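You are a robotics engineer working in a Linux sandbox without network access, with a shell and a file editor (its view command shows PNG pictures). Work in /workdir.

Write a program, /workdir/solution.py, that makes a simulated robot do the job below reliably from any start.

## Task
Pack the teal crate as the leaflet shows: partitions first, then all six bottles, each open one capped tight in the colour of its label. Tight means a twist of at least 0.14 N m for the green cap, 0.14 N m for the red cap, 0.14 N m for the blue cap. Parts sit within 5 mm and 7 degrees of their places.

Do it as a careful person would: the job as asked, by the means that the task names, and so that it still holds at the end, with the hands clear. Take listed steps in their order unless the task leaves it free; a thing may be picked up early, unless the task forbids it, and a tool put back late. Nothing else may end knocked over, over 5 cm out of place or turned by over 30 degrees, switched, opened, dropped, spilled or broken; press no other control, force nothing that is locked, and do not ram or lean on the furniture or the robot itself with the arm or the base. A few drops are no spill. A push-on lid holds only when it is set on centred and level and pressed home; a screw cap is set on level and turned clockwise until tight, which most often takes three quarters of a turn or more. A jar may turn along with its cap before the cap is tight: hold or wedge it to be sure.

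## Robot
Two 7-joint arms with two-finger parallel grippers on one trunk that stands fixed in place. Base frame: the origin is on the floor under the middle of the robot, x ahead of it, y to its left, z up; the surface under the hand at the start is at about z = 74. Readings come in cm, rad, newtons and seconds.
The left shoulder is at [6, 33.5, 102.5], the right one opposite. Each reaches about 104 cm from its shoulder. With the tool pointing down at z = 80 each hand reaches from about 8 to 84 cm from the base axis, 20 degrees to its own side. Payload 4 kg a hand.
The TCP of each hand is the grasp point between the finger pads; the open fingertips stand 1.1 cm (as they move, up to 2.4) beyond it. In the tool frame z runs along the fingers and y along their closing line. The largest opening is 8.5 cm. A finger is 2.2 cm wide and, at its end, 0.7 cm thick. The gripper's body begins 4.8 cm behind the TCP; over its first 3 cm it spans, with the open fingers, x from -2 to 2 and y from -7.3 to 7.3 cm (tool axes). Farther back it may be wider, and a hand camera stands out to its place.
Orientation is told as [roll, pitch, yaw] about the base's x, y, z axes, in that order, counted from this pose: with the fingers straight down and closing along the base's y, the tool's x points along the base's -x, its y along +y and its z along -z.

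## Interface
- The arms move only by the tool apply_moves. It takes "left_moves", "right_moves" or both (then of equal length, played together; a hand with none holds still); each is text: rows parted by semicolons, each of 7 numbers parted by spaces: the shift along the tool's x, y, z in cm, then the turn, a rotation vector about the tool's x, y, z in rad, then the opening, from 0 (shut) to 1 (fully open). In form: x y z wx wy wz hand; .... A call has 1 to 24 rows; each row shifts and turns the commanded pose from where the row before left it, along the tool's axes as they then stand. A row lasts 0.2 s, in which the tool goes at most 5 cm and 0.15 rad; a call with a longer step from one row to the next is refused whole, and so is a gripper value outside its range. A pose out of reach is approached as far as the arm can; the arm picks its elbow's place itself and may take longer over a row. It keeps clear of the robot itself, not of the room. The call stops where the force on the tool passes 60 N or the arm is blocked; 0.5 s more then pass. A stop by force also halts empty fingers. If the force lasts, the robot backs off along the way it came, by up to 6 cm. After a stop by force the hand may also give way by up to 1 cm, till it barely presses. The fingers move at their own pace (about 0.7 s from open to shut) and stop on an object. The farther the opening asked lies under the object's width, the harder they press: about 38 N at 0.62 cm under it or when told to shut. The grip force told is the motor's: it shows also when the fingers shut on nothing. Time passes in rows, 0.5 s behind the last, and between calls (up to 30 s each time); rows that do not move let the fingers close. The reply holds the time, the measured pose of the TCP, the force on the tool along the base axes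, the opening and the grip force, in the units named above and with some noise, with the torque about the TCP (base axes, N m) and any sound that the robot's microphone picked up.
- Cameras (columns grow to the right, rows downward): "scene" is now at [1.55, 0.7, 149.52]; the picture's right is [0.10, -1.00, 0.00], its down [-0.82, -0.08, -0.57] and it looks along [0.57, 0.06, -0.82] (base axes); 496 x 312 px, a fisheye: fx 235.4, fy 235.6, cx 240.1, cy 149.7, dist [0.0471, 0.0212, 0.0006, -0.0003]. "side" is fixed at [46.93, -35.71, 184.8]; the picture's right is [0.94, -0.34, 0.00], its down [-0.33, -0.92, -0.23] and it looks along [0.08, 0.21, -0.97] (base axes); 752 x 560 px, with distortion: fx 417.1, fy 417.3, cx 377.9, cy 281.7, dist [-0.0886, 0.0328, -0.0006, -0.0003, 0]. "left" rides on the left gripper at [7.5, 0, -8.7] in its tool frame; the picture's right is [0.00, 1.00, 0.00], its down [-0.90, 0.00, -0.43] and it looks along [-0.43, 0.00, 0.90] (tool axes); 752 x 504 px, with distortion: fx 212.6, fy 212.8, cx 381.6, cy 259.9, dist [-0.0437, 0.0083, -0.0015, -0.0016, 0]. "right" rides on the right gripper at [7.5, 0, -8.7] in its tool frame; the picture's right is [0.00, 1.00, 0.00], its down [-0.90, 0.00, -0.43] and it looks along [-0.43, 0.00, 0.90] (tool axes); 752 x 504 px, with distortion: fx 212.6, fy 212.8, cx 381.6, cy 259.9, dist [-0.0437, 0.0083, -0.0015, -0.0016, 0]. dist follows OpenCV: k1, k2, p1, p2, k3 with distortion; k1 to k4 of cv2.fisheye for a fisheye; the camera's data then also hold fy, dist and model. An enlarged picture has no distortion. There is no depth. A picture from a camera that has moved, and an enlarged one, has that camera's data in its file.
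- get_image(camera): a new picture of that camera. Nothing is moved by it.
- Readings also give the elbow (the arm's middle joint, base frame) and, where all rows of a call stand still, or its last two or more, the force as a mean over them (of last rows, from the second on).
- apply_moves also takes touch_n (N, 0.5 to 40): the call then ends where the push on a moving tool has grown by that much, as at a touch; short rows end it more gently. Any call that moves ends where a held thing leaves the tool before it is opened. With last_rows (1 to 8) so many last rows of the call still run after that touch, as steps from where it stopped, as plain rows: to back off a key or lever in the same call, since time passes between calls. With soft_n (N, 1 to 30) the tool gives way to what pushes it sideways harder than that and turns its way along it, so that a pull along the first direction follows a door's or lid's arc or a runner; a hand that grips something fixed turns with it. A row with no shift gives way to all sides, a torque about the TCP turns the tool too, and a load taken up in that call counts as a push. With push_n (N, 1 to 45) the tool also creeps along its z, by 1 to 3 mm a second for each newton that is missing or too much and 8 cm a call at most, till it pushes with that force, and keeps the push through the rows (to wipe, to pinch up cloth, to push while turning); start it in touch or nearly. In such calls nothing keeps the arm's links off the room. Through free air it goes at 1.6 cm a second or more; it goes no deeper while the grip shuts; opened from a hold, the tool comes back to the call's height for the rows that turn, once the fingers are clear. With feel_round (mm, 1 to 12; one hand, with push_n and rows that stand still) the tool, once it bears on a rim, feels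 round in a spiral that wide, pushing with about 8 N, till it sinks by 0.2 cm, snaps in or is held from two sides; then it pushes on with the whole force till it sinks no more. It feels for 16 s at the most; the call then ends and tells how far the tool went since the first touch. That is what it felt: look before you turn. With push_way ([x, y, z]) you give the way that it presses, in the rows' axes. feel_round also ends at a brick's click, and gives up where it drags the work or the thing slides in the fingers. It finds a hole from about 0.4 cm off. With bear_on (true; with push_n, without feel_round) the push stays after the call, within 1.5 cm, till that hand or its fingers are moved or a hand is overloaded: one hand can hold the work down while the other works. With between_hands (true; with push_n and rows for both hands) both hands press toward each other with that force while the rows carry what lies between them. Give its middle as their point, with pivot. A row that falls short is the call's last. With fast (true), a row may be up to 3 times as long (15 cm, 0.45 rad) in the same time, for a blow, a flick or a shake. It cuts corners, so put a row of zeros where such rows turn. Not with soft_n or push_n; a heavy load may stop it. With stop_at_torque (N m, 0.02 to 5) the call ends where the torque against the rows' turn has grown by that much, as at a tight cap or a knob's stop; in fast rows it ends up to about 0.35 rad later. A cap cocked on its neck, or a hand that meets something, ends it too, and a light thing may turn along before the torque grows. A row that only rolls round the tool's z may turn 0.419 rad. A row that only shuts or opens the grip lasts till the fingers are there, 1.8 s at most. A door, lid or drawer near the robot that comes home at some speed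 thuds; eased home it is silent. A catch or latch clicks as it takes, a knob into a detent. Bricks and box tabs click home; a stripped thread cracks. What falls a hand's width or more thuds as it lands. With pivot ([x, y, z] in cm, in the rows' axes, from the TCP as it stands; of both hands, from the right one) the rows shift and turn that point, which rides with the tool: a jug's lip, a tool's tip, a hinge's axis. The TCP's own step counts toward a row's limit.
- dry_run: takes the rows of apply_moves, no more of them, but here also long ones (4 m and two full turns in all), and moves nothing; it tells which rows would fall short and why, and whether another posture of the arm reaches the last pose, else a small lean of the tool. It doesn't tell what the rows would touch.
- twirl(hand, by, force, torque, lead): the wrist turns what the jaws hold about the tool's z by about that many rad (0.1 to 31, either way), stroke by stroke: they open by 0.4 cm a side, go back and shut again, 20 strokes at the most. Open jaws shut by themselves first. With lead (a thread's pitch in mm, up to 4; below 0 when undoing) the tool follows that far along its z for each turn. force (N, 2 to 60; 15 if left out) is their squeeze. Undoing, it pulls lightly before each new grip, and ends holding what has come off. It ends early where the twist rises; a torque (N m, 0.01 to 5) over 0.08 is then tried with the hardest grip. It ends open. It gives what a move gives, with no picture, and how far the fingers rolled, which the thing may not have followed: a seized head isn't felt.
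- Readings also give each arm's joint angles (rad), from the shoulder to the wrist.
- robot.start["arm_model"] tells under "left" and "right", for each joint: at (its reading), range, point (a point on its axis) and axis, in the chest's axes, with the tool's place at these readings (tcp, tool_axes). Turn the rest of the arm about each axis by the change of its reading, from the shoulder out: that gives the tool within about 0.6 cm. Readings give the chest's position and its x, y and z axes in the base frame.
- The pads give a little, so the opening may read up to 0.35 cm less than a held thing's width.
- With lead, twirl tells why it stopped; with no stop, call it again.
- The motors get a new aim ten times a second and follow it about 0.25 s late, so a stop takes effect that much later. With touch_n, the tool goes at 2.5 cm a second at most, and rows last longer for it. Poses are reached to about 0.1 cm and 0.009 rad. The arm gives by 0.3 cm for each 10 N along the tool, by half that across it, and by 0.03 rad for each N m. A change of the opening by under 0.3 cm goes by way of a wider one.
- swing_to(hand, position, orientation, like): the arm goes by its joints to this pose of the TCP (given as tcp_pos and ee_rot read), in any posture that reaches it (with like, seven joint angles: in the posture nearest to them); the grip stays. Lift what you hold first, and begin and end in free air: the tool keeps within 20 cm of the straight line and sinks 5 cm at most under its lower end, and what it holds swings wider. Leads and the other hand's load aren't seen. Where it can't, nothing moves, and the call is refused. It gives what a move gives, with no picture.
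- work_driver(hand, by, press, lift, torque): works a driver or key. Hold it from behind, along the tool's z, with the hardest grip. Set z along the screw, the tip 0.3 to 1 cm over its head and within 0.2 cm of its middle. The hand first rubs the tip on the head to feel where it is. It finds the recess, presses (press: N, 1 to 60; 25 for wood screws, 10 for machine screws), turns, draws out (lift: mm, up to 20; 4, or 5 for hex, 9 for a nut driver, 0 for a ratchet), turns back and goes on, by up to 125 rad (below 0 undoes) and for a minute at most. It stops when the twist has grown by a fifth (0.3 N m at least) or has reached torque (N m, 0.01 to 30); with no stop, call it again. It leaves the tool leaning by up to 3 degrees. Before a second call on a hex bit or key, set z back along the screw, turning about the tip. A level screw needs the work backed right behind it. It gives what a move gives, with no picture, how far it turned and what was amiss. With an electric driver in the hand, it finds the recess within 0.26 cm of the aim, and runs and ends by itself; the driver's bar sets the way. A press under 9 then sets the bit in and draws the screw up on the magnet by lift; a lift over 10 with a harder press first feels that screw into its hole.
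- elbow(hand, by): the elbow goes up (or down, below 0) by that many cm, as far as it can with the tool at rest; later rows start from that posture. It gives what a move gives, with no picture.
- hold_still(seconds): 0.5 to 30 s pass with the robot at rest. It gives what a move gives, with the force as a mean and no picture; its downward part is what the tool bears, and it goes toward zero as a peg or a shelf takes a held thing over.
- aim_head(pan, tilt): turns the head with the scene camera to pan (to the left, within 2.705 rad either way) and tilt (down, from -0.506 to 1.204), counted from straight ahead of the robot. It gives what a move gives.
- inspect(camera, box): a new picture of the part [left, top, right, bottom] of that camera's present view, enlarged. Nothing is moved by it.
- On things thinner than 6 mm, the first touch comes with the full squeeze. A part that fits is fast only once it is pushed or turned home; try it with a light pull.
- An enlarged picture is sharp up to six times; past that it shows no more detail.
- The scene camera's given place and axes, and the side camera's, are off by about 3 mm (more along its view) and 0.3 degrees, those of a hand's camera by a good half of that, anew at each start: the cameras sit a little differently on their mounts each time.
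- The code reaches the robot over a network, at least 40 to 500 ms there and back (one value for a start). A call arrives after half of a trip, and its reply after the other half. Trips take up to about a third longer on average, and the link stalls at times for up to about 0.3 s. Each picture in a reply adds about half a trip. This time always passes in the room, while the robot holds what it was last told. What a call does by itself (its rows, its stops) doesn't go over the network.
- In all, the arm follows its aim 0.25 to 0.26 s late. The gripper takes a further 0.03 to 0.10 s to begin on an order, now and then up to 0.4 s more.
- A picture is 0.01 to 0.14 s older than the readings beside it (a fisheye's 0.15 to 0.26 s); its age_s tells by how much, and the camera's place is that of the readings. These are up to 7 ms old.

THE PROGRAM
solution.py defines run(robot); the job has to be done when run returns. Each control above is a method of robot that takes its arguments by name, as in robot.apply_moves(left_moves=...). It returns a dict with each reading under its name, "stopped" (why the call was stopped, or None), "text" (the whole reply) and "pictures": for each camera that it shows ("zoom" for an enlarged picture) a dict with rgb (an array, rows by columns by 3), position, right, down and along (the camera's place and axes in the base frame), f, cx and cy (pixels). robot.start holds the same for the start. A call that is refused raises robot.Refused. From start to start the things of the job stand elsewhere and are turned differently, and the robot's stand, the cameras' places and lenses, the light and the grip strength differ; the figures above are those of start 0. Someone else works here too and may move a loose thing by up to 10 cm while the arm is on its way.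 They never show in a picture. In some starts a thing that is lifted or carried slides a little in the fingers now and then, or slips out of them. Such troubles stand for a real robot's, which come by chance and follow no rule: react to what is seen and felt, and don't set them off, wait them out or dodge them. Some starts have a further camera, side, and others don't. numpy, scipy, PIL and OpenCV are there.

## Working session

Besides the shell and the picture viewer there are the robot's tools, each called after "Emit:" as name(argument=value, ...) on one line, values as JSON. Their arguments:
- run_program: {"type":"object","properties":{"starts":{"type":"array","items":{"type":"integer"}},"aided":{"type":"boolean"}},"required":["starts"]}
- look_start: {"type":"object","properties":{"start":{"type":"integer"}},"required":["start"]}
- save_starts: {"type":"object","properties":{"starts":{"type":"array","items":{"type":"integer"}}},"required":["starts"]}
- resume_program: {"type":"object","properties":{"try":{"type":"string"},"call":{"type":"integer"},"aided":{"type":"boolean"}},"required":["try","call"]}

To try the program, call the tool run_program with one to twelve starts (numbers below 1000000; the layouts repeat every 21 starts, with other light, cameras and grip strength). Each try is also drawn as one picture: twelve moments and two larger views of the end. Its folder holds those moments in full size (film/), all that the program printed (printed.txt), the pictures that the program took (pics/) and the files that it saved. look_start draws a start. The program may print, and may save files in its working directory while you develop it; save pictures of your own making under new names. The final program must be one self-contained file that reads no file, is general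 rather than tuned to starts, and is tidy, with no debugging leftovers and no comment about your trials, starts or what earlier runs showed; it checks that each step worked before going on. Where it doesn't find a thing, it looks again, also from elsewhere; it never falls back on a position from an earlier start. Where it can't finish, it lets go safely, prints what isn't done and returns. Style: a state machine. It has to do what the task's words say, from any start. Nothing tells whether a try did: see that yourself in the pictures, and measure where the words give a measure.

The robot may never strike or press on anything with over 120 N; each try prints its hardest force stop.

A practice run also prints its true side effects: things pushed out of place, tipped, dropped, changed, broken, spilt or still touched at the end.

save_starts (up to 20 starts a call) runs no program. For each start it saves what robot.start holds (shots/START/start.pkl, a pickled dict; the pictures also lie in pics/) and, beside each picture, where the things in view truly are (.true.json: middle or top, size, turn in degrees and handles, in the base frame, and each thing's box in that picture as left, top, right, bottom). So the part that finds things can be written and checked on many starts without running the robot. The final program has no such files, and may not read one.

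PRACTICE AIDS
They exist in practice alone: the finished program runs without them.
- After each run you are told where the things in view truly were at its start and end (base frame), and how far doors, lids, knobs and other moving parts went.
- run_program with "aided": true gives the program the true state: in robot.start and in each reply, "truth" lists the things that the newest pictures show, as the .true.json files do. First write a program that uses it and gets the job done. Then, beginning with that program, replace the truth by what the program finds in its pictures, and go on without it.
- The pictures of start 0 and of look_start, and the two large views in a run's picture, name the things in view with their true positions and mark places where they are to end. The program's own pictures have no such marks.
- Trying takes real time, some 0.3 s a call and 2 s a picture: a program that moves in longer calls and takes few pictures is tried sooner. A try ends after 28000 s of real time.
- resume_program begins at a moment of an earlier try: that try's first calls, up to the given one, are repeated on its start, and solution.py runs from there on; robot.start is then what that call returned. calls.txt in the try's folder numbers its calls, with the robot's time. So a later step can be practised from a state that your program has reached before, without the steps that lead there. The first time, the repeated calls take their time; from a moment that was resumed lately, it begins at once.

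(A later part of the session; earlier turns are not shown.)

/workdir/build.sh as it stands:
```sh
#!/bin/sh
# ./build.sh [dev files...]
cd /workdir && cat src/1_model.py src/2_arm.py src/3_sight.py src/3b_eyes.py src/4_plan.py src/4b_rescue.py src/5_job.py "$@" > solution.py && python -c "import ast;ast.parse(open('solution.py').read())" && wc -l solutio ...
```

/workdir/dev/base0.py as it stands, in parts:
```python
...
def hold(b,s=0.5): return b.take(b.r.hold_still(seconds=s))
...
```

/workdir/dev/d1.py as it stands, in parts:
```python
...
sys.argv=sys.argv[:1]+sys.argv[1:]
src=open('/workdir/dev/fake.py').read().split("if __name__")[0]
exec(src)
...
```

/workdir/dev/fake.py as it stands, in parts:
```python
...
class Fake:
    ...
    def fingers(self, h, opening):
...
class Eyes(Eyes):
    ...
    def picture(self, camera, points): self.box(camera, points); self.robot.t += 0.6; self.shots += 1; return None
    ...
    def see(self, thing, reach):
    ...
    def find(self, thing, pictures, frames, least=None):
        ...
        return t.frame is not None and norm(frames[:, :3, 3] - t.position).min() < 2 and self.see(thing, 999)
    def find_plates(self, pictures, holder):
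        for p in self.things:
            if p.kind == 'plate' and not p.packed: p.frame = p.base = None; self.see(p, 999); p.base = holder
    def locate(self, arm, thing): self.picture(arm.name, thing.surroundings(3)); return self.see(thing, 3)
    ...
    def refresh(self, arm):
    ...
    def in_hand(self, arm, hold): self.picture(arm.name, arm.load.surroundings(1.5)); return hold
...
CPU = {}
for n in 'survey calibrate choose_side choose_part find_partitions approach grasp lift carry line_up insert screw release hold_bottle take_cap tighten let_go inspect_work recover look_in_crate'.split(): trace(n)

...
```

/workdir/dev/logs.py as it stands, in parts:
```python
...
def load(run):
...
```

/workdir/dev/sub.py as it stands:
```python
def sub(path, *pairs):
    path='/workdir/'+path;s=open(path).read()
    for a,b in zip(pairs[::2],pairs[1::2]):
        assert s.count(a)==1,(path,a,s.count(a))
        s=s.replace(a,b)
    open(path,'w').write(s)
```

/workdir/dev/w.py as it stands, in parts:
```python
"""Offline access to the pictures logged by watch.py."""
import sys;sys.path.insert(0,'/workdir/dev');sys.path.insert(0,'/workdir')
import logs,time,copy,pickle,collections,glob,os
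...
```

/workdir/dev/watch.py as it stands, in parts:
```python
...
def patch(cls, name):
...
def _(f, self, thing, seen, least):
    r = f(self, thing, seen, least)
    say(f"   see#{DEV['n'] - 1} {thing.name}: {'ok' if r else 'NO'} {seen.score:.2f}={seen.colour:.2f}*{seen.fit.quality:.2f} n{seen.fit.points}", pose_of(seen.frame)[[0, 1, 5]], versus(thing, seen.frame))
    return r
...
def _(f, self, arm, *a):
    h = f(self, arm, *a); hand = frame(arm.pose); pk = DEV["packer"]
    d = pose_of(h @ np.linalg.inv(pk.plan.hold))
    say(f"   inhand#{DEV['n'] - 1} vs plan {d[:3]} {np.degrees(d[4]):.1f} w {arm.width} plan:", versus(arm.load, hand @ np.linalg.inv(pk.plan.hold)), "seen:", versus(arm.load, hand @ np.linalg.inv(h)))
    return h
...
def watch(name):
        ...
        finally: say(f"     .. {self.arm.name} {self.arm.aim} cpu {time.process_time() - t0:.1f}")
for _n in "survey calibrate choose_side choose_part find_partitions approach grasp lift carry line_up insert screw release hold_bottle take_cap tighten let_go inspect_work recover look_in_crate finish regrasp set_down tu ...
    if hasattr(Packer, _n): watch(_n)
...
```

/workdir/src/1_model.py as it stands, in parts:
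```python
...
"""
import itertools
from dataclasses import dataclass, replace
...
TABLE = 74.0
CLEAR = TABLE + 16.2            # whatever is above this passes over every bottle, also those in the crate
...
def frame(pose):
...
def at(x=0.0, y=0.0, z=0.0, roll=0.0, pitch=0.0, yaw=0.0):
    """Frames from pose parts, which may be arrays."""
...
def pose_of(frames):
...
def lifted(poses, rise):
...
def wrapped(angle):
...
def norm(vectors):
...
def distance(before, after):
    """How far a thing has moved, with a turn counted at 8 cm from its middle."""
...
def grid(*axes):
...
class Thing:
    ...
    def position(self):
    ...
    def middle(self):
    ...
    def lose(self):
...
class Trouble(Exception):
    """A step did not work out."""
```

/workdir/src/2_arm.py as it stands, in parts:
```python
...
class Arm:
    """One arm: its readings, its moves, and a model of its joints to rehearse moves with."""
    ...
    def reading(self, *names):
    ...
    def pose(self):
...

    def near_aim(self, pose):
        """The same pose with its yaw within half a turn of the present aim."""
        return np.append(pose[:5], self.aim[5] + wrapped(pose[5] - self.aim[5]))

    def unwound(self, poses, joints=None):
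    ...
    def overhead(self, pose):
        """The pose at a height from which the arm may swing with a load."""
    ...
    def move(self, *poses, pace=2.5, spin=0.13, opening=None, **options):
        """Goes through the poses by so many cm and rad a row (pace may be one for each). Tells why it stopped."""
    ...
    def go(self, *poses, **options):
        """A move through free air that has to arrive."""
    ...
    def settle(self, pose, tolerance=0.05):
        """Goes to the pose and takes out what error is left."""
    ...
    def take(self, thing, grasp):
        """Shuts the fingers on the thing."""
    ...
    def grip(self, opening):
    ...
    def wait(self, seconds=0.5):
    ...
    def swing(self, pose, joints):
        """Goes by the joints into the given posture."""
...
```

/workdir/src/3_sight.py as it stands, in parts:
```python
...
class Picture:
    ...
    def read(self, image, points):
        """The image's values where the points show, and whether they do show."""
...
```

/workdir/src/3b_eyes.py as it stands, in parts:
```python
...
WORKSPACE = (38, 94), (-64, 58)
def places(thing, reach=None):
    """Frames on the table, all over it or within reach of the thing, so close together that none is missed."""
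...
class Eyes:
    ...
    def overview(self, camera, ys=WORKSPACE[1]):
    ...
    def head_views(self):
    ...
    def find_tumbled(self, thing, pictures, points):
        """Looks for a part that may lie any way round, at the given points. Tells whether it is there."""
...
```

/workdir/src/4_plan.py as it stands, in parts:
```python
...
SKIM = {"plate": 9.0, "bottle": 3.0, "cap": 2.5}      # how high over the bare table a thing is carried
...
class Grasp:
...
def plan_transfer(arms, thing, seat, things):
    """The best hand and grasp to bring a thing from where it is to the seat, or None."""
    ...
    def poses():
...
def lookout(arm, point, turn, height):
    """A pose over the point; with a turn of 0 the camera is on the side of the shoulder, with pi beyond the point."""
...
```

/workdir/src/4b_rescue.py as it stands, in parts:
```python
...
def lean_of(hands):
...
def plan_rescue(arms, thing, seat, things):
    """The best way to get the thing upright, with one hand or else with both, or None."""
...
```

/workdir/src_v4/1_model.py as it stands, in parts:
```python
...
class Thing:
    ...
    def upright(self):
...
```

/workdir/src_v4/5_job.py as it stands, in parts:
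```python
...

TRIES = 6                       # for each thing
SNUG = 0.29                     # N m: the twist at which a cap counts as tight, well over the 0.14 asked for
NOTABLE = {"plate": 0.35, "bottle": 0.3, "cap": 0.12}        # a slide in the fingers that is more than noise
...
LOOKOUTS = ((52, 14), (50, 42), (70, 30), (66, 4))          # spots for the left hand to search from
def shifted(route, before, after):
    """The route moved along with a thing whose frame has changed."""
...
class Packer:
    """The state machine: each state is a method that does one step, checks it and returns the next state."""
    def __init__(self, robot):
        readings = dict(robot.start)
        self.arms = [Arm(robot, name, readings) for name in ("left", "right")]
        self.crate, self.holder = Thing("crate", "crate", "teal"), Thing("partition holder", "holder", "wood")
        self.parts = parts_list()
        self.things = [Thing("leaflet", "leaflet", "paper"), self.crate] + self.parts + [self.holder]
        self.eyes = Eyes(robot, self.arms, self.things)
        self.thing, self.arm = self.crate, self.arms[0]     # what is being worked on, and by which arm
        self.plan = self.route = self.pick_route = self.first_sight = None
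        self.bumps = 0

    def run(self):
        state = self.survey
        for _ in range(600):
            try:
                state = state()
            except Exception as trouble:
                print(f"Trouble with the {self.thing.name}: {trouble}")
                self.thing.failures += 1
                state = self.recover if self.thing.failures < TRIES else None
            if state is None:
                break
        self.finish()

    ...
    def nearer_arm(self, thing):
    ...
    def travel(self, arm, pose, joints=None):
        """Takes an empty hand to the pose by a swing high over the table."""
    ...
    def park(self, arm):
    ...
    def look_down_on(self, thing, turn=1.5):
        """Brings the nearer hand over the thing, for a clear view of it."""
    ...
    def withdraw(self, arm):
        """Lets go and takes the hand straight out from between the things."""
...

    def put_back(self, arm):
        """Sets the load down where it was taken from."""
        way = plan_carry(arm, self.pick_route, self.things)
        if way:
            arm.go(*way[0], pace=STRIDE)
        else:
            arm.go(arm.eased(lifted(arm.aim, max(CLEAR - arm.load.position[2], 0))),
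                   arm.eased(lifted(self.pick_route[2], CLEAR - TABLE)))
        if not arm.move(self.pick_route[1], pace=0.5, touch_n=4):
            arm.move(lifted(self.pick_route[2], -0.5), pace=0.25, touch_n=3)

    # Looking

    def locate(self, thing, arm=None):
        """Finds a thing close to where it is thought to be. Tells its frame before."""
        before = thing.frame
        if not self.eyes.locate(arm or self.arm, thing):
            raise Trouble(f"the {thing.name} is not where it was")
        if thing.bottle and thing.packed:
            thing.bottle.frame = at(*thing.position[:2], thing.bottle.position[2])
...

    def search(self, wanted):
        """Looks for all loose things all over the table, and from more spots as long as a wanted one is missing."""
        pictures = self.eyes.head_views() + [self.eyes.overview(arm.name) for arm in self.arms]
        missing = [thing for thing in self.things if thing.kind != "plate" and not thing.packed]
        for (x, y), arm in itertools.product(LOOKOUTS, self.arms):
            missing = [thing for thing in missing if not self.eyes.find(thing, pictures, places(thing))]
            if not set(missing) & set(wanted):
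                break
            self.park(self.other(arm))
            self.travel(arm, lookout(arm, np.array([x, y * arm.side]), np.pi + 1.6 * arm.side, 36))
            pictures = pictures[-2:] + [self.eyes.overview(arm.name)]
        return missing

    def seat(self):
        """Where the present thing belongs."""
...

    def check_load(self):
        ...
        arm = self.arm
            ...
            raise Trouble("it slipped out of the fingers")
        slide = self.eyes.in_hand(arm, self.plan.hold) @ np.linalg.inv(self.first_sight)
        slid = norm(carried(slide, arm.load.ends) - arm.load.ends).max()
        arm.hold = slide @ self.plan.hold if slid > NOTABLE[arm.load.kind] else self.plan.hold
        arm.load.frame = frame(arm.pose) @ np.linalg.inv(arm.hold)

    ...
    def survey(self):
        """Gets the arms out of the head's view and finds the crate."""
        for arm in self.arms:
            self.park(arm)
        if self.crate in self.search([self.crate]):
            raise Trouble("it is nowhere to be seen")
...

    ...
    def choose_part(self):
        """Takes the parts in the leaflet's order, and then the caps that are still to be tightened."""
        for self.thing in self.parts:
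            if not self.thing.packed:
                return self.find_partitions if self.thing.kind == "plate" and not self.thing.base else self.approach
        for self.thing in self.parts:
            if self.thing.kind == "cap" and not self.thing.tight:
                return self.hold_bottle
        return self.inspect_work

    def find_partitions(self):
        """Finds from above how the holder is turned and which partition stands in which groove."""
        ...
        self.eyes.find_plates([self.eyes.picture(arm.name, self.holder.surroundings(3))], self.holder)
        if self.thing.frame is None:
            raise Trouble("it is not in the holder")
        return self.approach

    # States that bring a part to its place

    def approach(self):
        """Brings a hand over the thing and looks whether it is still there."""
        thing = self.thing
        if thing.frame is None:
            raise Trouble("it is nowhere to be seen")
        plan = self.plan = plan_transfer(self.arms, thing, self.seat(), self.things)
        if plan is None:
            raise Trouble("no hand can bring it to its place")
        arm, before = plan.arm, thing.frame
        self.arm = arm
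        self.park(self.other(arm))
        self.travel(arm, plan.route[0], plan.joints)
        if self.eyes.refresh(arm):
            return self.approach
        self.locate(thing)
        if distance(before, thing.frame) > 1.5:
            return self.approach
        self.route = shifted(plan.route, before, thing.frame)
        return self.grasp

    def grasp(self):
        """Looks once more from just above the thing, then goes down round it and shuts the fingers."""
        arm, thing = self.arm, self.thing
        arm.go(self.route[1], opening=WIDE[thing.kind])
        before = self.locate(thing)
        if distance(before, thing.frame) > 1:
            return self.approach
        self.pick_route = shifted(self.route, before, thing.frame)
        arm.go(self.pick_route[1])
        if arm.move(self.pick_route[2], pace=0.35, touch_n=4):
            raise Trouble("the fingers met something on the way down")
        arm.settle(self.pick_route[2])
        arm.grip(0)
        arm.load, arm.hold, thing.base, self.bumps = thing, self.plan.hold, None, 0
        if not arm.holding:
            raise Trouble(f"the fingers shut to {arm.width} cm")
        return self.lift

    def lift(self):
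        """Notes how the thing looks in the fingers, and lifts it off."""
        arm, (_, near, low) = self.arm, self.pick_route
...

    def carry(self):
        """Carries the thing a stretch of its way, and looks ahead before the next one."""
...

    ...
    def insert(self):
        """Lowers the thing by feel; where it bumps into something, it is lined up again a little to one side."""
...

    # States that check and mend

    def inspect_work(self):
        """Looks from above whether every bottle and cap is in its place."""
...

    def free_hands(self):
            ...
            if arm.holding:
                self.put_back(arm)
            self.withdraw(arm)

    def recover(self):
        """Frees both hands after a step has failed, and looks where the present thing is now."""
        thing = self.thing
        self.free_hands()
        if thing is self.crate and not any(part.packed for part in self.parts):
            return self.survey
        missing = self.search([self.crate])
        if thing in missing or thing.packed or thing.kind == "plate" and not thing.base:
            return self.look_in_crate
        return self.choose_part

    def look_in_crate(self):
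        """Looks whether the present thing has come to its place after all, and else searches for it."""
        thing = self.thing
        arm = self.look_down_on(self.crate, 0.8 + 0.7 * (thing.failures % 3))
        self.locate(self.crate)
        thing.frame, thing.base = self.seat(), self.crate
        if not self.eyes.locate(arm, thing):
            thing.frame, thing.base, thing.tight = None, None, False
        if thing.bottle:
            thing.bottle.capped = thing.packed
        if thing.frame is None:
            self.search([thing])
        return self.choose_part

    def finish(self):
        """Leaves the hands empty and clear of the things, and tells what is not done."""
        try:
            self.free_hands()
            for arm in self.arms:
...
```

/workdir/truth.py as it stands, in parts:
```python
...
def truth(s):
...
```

```bash
cd /workdir; cat > tmp/e1.py <<'EOF'
import sys;sys.path.insert(0,'/workdir/dev')
from sub import sub
def between(path,a,b,new):
    s=open(path).read();i=s.index(a);j=s.index(b,i);open(path,'w').write(s[:i]+new+s[j:])
sub('src/2_arm.py','''    def near_aim(self, pose):
        """The same pose with its yaw within half a turn of the present aim."""
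        return np.append(pose[:5], self.aim[5] + wrapped(pose[5] - self.aim[5]))
''','''    def near_aim(self, poses):
        """The same poses with their yaw within half a turn of the present aim."""
        return np.concatenate([poses[..., :5], self.aim[5] + wrapped(poses[..., 5:] - self.aim[5])], -1)
''')
J='src/5_job.py'
sub(J,'TRIES = 6  ','TRIES = 8  ',
'self.plan = self.route = self.pick_route = self.first_sight = None','self.plan = self.rescue = self.route = self.first_sight = None',
'''                state = self.recover if self.thing.failures < TRIES else None
            if state is None:
''','''                state = self.recover
            if state is None or self.thing.failures >= TRIES:
''')
between(J,'    def put_back','    # Looking','''    def put_down(self, arm):
        """Swings the load over the end of its grasp's route, and lowers it there until it touches."""
        arm.move(arm.overhead(arm.aim))
        arm.swing(arm.overhead(arm.grasp.route[0]), arm.grasp.joints)
        high, near, low = arm.near_aim(arm.grasp.route)
        arm.go(high)
        if not arm.move(near, pace=0.5, touch_n=4):
            arm.move(lifted(low, -0.5), pace=0.25, touch_n=3)

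    def back_off(self, grasp):
        """Takes a hand away from a thing that the other one holds."""
        arm = grasp.arm
        arm.load = None
        arm.grip(grasp.opening)
        arm.go(arm.near_aim(grasp.route[0]), pace=0.8)
        self.park(arm)

''')
between(J,'    def search','    def seat','''    def views(self):
        """Sets of pictures of the whole table: first with the hands out of the way, then from more and more spots."""
        for arm in self.arms:
            self.park(arm)
        pictures = self.eyes.head_views() + [self.eyes.overview(arm.name) for arm in self.arms]
        yield pictures
        for (x, y), arm in itertools.product(LOOKOUTS, self.arms):
            self.park(self.other(arm))
            self.travel(arm, lookout(arm, np.array([x, y * arm.side]), np.pi + 1.6 * arm.side, 36))
            pictures = pictures[-2:] + [self.eyes.overview(arm.name)]
            yield pictures

    def close_ups(self, thing, points):
        """Pictures of the points round a thing, from those of three sides that a hand can get to."""
        arm = self.arm = self.nearer_arm(thing)
        self.park(self.other(arm))
        pictures = []
        for turn in (0.9, 3.0, 5.2)[::-arm.side]:
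            with contextlib.suppress(Trouble):
                self.travel(arm, lookout(arm, points.mean(0), turn, 25))
                pictures.append(self.eyes.picture(arm.name, points))
        return pictures

    def search(self, wanted):
        """Looks for all that stands on the table, for as long as a wanted thing is missing. Tells what is missing."""
        missing = [thing for thing in self.things if thing.kind != "plate" and not thing.packed]
        for pictures in self.views():
            missing = [thing for thing in missing if not self.eyes.find(thing, pictures, places(thing))]
            if not set(missing) & set(wanted):
                break
        return missing

''')
sub('src/1_model.py','import itertools','import contextlib\nimport itertools')
sub(J,'''        slide = self.eyes.in_hand(arm, self.plan.hold) @''','''        slide = self.eyes.in_hand(arm, arm.grasp.hold) @''',
'''slide @ self.plan.hold if slid > NOTABLE[arm.load.kind] else self.plan.hold''','''slide @ arm.grasp.hold if slid > NOTABLE[arm.load.kind] else arm.grasp.hold''',
'''        """Gets the arms out of the head's view and finds the crate."""
        for arm in self.arms:
            self.park(arm)
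''','''        """Looks over the table for the crate."""
''',
'''        for self.thing in self.parts:
            if not self.thing.packed:
                return self.find_partitions if self.thing.kind == "plate" and not self.thing.base else self.approach
''','''        for self.thing in self.parts:
            if self.thing.round and self.thing.frame is None and not self.thing.failures:
                return self.find_fallen
        for self.thing in self.parts:
            if self.thing.frame is None:
                return self.find_partitions if self.thing.kind == "plate" else self.find_fallen
            if not self.thing.packed:
                return self.approach
''',
'''        if self.thing.frame is None:
            raise Trouble("it is not in the holder")
        return self.approach
''','''        return self.find_fallen if self.thing.frame is None else self.approach
''')
between(J,'    def approach','    def carry','''    def approach(self):
        """Brings a hand over the thing and looks whether it is still there."""
        thing, before = self.thing, self.thing.frame
        direct = None if thing.fallen else plan_transfer(self.arms, thing, self.seat(), self.things)
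        self.rescue = None if direct else plan_rescue(self.arms, thing, self.seat(), self.things)
        if not direct and not self.rescue:
            raise Trouble("no hand can take it")
        plan = self.plan = direct or self.rescue.pick
        arm = self.arm = plan.arm
        self.park(self.other(arm))
        self.travel(arm, plan.route[0], plan.joints)
        if self.eyes.refresh(arm):
            return self.approach
        if not thing.fallen:
            self.locate(thing)
        if distance(before, thing.frame) > 1.5:
            return self.approach
        plan.route = arm.near_aim(shifted(plan.route, before, thing.frame))
        return self.grasp

    def grasp(self):
        """Looks once more from just above the thing, then goes down round it and shuts the fingers."""
        arm, thing, plan = self.arm, self.thing, self.plan
        arm.go(plan.route[1], opening=plan.opening)
        before = self.locate(thing)
        if distance(before, thing.frame) > 1:
            return self.approach
        plan.route = shifted(plan.route, before, thing.frame)
        arm.go(plan.route[1])
        if arm.move(plan.route[2], pace=0.35, touch_n=4):
            raise Trouble("the fingers met something on the way down")
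        arm.settle(plan.route[2])
        thing.base, self.bumps = None, 0
        arm.take(thing, plan)
        return self.lift_fallen if self.rescue else self.lift

    def lift(self):
        """Notes how the thing looks in the fingers, and lifts it off."""
        arm, (_, near, low) = self.arm, self.plan.route
        arm.wait()
        self.first_sight = self.eyes.in_hand(arm, arm.hold) if self.thing.round else arm.hold
        arm.go(near if self.thing.kind == "plate" else lifted(low, SKIM[self.thing.kind]), pace=0.6)
        return self.carry

''')
between(J,'    # States that check and mend','    def inspect_work','''    # States that get a fallen part upright

    def find_fallen(self):
        """Searches the table for the thing lying any way round, and makes sure of it from close by."""
        thing = self.thing
        everywhere = grid(*(np.arange(*span, 1.3) for span in (*WORKSPACE, (TABLE + 0.4, CLEAR))))
        around = grid(*[np.linspace(-1, 1, 17)] * 3) * (4 if thing.kind == "cap" else 9)
        for pictures in self.views():
            if self.eyes.find_tumbled(thing, pictures, everywhere):
                points = thing.middle[:3, 3] + around
                if self.eyes.find_tumbled(thing, self.close_ups(thing, points), points):
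                    return self.choose_part
            thing.lose()
        raise Trouble("it is nowhere to be seen")

    def lift_fallen(self):
        """Lifts the thing high enough to be turned over."""
        arm, (high, near, _) = self.arm, self.plan.route
        arm.go(near, high, pace=(0.6, 1.5))
        arm.move(arm.overhead(high))
        if not arm.holding:
            raise Trouble("it slipped out of the fingers")
        return self.hand_over if self.rescue.giving else self.land

    def hand_over(self):
        """One hand holds the thing out in mid-air, and the other takes it by a better hold."""
        thing, giving, taking = self.thing, self.rescue.giving, self.rescue.taking
        arm = taking.arm
        giving.arm.swing(giving.route[1], giving.joints)
        arm.grip(taking.opening)
        arm.swing(taking.route[0], taking.joints)
        try:
            self.locate(thing, arm)
            near, there = arm.near_aim(pose_of(thing.frame @ taking.hold @ at(z=np.array([5, 0]))))
            arm.go(near, pace=1.0)
            if arm.move(there, pace=0.35, touch_n=4):
                raise Trouble("the second hand met something")
            arm.settle(there)
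            arm.take(thing, self.rescue.landing)
        except Trouble:
            self.back_off(taking)
            raise
        self.arm = arm
        self.back_off(giving)
        return self.land

    def land(self):
        """Turns the thing upright. A partition is then carried on; anything else is stood on the table first."""
        arm, thing = self.arm, self.thing
        arm.grasp, self.first_sight = self.rescue.landing, arm.hold
        if thing.kind == "plate":
            arm.swing(arm.overhead(arm.grasp.route[0]), arm.grasp.joints)
            return self.carry
        self.put_down(arm)
        self.withdraw(arm)
        thing.lose()
        thing.failures += 1
        return self.find_fallen

    # States that check and mend

''')
sub(J,'self.put_back(arm)','self.put_down(arm)')
between(J,'    def recover','    def finish','''    def recover(self):
        """Frees both hands after a step has failed, and looks where the things are now."""
        thing = self.thing
        self.free_hands()
        if thing is self.crate and not any(part.packed for part in self.parts):
            return self.survey
        in_crate = thing.frame is not None and norm((thing.position - self.crate.position)[:2]) < 8
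        for other in self.search([self.crate]):
            if other.round:
                other.lose()
        if thing is not self.crate:
            if in_crate:
                return self.look_in_crate
            thing.lose()
        return self.choose_part

    def look_in_crate(self):
        """Looks whether the present thing is in its place after all."""
        thing = self.thing
        arm = self.look_down_on(self.crate, 0.8 + 0.7 * (thing.failures % 3))
        self.locate(self.crate)
        thing.frame, thing.base = self.seat(), self.crate
        if not self.eyes.locate(arm, thing):
            thing.lose()
        if thing.bottle:
            thing.bottle.capped = thing.packed
        return self.choose_part

''')
sub('dev/watch.py','regrasp set_down turn_over stand_up','find_fallen lift_fallen hand_over land drag','d = pose_of(h @ np.linalg.inv(pk.plan.hold))','d = pose_of(h @ np.linalg.inv(arm.grasp.hold))','np.linalg.inv(pk.plan.hold)), "seen:"','np.linalg.inv(arm.grasp.hold)), "seen:"',
'''pose_of(seen.frame)[[0, 1, 5]], versus''','''pose_of(seen.frame)[[0, 1, 2, 5]], f"t{np.degrees(lean_of(seen.frame)):.0f}", versus''')
sub('dev/fake.py','recover look_in_crate','recover look_in_crate find_fallen lift_fallen hand_over land','''    def find_plates(''','''    def find_tumbled(self, thing, pictures, points): return self.see(thing, 999)
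    def find_plates(''')
EOF
python tmp/e1.py; ./build.sh; (OMP_NUM_THREADS=1 SLIP=1 python dev/fake.py 0 3 117 > tmp/a.txt 2>&1 & OMP_NUM_THREADS=1 python dev/fake.py 1 5 7 > tmp/b.txt 2>&1; wait; cat tmp/a.txt tmp/b.txt)
```

```text
2094 solution.py
START 0 [55.8  -3.1   2.46] [72.   19.   -1.22]
   SLIP ketchup bottle [60.2 41.1 77. ]
Trouble with the ketchup bottle: the left hand did not get through: left the tool
   SLIP ketchup bottle [59.51 26.19 77.  ]
Trouble with the ketchup bottle: the left hand did not get through: left the tool
   SLIP red cap [ 49.7 -37.   76.5]
Trouble with the red cap: the right hand did not get through: left the tool
The crate is packed and the caps are tight.
  t 1318 calls 466 pics 279 cpu {'calibrate': 4, 'approach': 23, 'grasp': 8, 'lift': 3, 'carry': 15, 'insert': 17, 'release': 3, 'recover': 3, 'find_fallen': 3, 'screw': 17, 'hold_bottle': 8, 'take_cap': 2, 'let_go': 3}
START 3 [ 67.5  -11.5   -2.93] [69.6  14.8  -1.55]
   SLIP ketchup bottle [58.8 10.6 77. ]
Trouble with the ketchup bottle: the right hand did not get through: left the tool
   SLIP ketchup bottle [66.2  0.6 77. ]
Trouble with the ketchup bottle: the right hand did not get through: left the tool
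   SLIP red cap [ 73.9 -31.8  76.5]
Trouble with the red cap: the right hand did not get through: left the tool
The crate is packed and the caps are tight.
  t 1330 calls 468 pics 282 cpu {'calibrate': 3, 'choose_side': 6, 'approach': 23, 'grasp': 8, 'lift': 4, 'carry': 16, 'insert': 17, 'release': 3, 'recover': 3, 'find_fallen': 3, 'screw': 16, 'hold_bottle': 6, 'let_go': 2}
START 117 [ 68.   -18.58  -2.49] [68.41 26.75  1.9 ]
Trouble with the long partition: the long partition is not where it was
Trouble with the long partition: the long partition is not where it was
Trouble with the long partition: the long partition is not where it was
Trouble with the long partition: the long partition is not where it was
Trouble with the long partition: the long partition is not where it was
Trouble with the long partition: the long partition is not where it was
Trouble with the long partition: the long partition is not where it was
Trouble with the long partition: the long partition is not where it was
Not done: the long partition is not in its place; the first short partition is not in its place; the second short partition is not in its place; the ketchup bottle is not in its place; the fish sauce bottle is not in its place; the chilli sauce bottle is not in its place; the vinegar bottle is not in its place; the soy sauce bottle is not in its place; the cooking oil bottle is not in its place; the green cap is not in its place; the red cap is not in its place; the blue cap is not in its place
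  t 801 calls 254 pics 102 cpu {'calibrate': 4, 'find_partitions': 3, 'approach': 188, 'grasp': 5, 'lift_fallen': 11, 'recover': 34}
START 1 [55.7  3.6 -3. ] [65.3  28.2  -1.36]
The crate is packed and the caps are tight.
  t 1107 calls 408 pics 219 cpu {'calibrate': 4, 'choose_side': 8, 'approach': 17, 'grasp': 7, 'lift': 3, 'carry': 15, 'insert': 19, 'release': 3, 'screw': 17, 'hold_bottle': 7, 'take_cap': 2, 'let_go': 3}
START 5 [60.6   1.9   0.58] [64.   23.6  -1.17]
The crate is packed and the caps are tight.
  t 1140 calls 415 pics 231 cpu {'calibrate': 4, 'approach': 20, 'grasp': 6, 'lift': 3, 'carry': 17, 'insert': 17, 'release': 3, 'screw': 16, 'hold_bottle': 7, 'take_cap': 2, 'let_go': 2}
START 7 [55.3   3.1  -2.91] [76.8  29.5  -1.52]
   WARN hand hits left long partition [55.3   3.1  80.23 -0.    0.   -2.91] 1.050005 t 157 release
The crate is packed and the caps are tight.
  t 1156 calls 408 pics 222 cpu {'calibrate': 4, 'choose_side': 8, 'approach': 17, 'grasp': 6, 'lift': 3, 'carry': 16, 'insert': 17, 'release': 3, 'screw': 15, 'hold_bottle': 8, 'take_cap': 2, 'let_go': 3}
```

```bash
cd /workdir; python - <<'EOF'
from truth import truth
for s in range(11):
    T=truth(s);g=lambda n:[t for t in T if t['name']==n][0]
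    print(s,g('refill crate')['centre'],g('partition holder')['centre'])
EOF
cat > dev/drop.py <<'EOF'

# ---- dev only: opens the fingers on the way, to practise what follows a drop
DROP = dict(rows=None, done=set(), rng=None, want=lambda thing: True, tip=0)
_call = Arm.call
def _drop_call(self, control, **a):
    key = f"{self.name}_moves"
    if control == "apply_moves" and self.load and DROP["rows"] is not None and key in a:
        rows = [r.split() for r in a[key].split(";")]
        k = 0 if DEV["state"] == "insert" else DROP["rows"]
        if k < len(rows):
            rows = rows[:min(k, 8)] if DROP["tip"] else rows[:k + 3]
            if DROP["tip"]:
                n = int(DROP["tip"] / 0.14); rows += [["0", "0", "0", "0", "0.14", "0", "0"] for _ in range(n)]; k = len(rows)
            rows += [["0"] * 7 for _ in range(3)]
            for r in rows[k:]: r[6] = f"{(self.grasp.width + (3.5 if DROP['tip'] else 1.2)) / 8.5:.3f}"
            say("   DROP", self.load.name, "from", self.load.position, DEV["state"])
            DROP["rows"] = None; DROP["done"].add(self.load.name)
            _call(self, control, **{key: ";".join(" ".join(r) for r in rows[:24])}); _call(self, "hold_still", seconds=1.0)
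            self.aim = self.pose; self.opening = self.width
            raise Trouble("dropped on purpose")
        DROP["rows"] -= len(rows)
    return _call(self, control, **a)
Arm.call = _drop_call
@patch(Packer, "lift")
def _(f, self):
    rng = DROP["rng"] = DROP["rng"] or np.random.default_rng(int(1000 * self.crate.position[0]))
    DROP["rows"] = None
    if self.thing.name not in DROP["done"] and DROP["want"](self.thing):
        far = norm((self.seat()[:3, 3] - self.thing.position)[:2]) / 2
        DROP["rows"] = int(rng.uniform(12, 12 + far) if self.thing.kind == "plate" else rng.uniform(7, 7 + far))
        DROP["tip"] = 0.45 if self.thing.kind == "bottle" else 0
    return f(self)
@patch(Packer, "approach")
def _(f, self):
    DROP["rows"] = None
    r = f(self); x = self.rescue
    if x: say(f"   RESCUE {self.thing.middle[:3, 3]} tilt {np.degrees(lean_of(self.thing.frame)):.0f} cost {x.cost:.1f} pick {x.pick.arm.name} w{x.pick.width} lean {np.degrees(lean_of(frame(x.pick.route[2]))):.0f} at {x.pick.hold[:3, 3]} land {x.landing.arm.name} at {x.landing.hold[:3, 3]}", x.giving and (x.giving.route[1], x.taking.route[1]))
    return r
@patch(Arm, "take")
def _(f, self, thing, grasp):
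    try: f(self, thing, grasp)
    finally: say("   take", self.name, "w", self.width, "for", grasp.width, "F", self.reading("ft_force"))
EOF
cat > dev/drop_modes.py <<'EOF'

# ---- dev only: practises the rescue of one kind of thing
MODES = {55.8: "plate", 55.7: "plate", 67.5: "plate", 60.6: "plate", 55.3: "plate"}
def _choose(self):
    DROP["rows"] = None
    x = min(MODES, key=lambda x: abs(x - DEV["crate0"][0]) + abs(MODES[x][1] - DEV["crate0"][1])); mode = MODES[x][0]
    for self.thing in self.parts:
        t = self.thing
        if t.kind != mode or t.packed or t.kind == "bottle" and not t.capped: continue
        if t.failures > 4:
            if t.kind == "plate": return None
            continue
        if t.frame is None: return self.find_partitions if t.kind == "plate" else self.find_fallen
        if t.round and t.name in DROP["done"] and not t.fallen: continue
        if t.bottle and t.name not in DROP["done"]:
            DROP["done"].add(t.name); t.frame = t.frame @ at(z=t.height, roll=np.pi)
        return self.approach
    return None
Packer.choose_part = _choose
_run = run
def run(robot):
    DEV["crate0"] = [t for t in robot.start["truth"] if t["name"] == "refill crate"][0]["centre"]
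    _run(robot)
EOF
```

```text
0 [55.8, -3.1, 77.4] [72.0, 19.0, 75.0]
1 [55.7, 3.6, 77.4] [65.3, 28.2, 75.0]
2 [67.9, -2.0, 77.4] [68.9, 17.8, 75.0]
3 [67.5, -11.5, 77.4] [69.6, 14.8, 75.0]
4 [59.8, -2.6, 77.4] [71.8, 30.1, 75.0]
5 [60.6, 1.9, 77.4] [64.0, 23.6, 75.0]
6 [57.3, -8.5, 77.4] [69.1, 20.8, 75.0]
7 [55.3, 3.1, 77.4] [76.8, 29.5, 75.0]
8 [69.2, 3.3, 77.4] [75.0, 32.6, 75.0]
9 [56.1, -22.0, 77.4] [65.5, 20.4, 75.0]
10 [62.9, 4.1, 77.4] [69.0, 35.3, 75.0]
```

```bash
cd /workdir; python - <<'EOF'
import sys;sys.path.insert(0,'/workdir/dev')
from sub import sub
sub('dev/drop_modes.py','''MODES = {55.8: "plate", 55.7: "plate", 67.5: "plate", 60.6: "plate", 55.3: "plate"}''',
'''MODES = {55.8: ("plate", -3.1), 55.7: ("plate", 3.6), 67.9: ("bottle", -2), 67.5: ("plate", -11.5), 59.8: ("cap", -2.6), 60.6: ("bottle", 1.9),
         57.3: ("plate", -8.5), 55.3: ("plate", 3.1), 69.2: ("cap", 3.3), 56.1: ("plate", -22), 62.9: ("bottle", 4.1)}''')
EOF
./build.sh dev/watch.py dev/drop.py dev/drop_modes.py
```

```text
2259 solution.py
```

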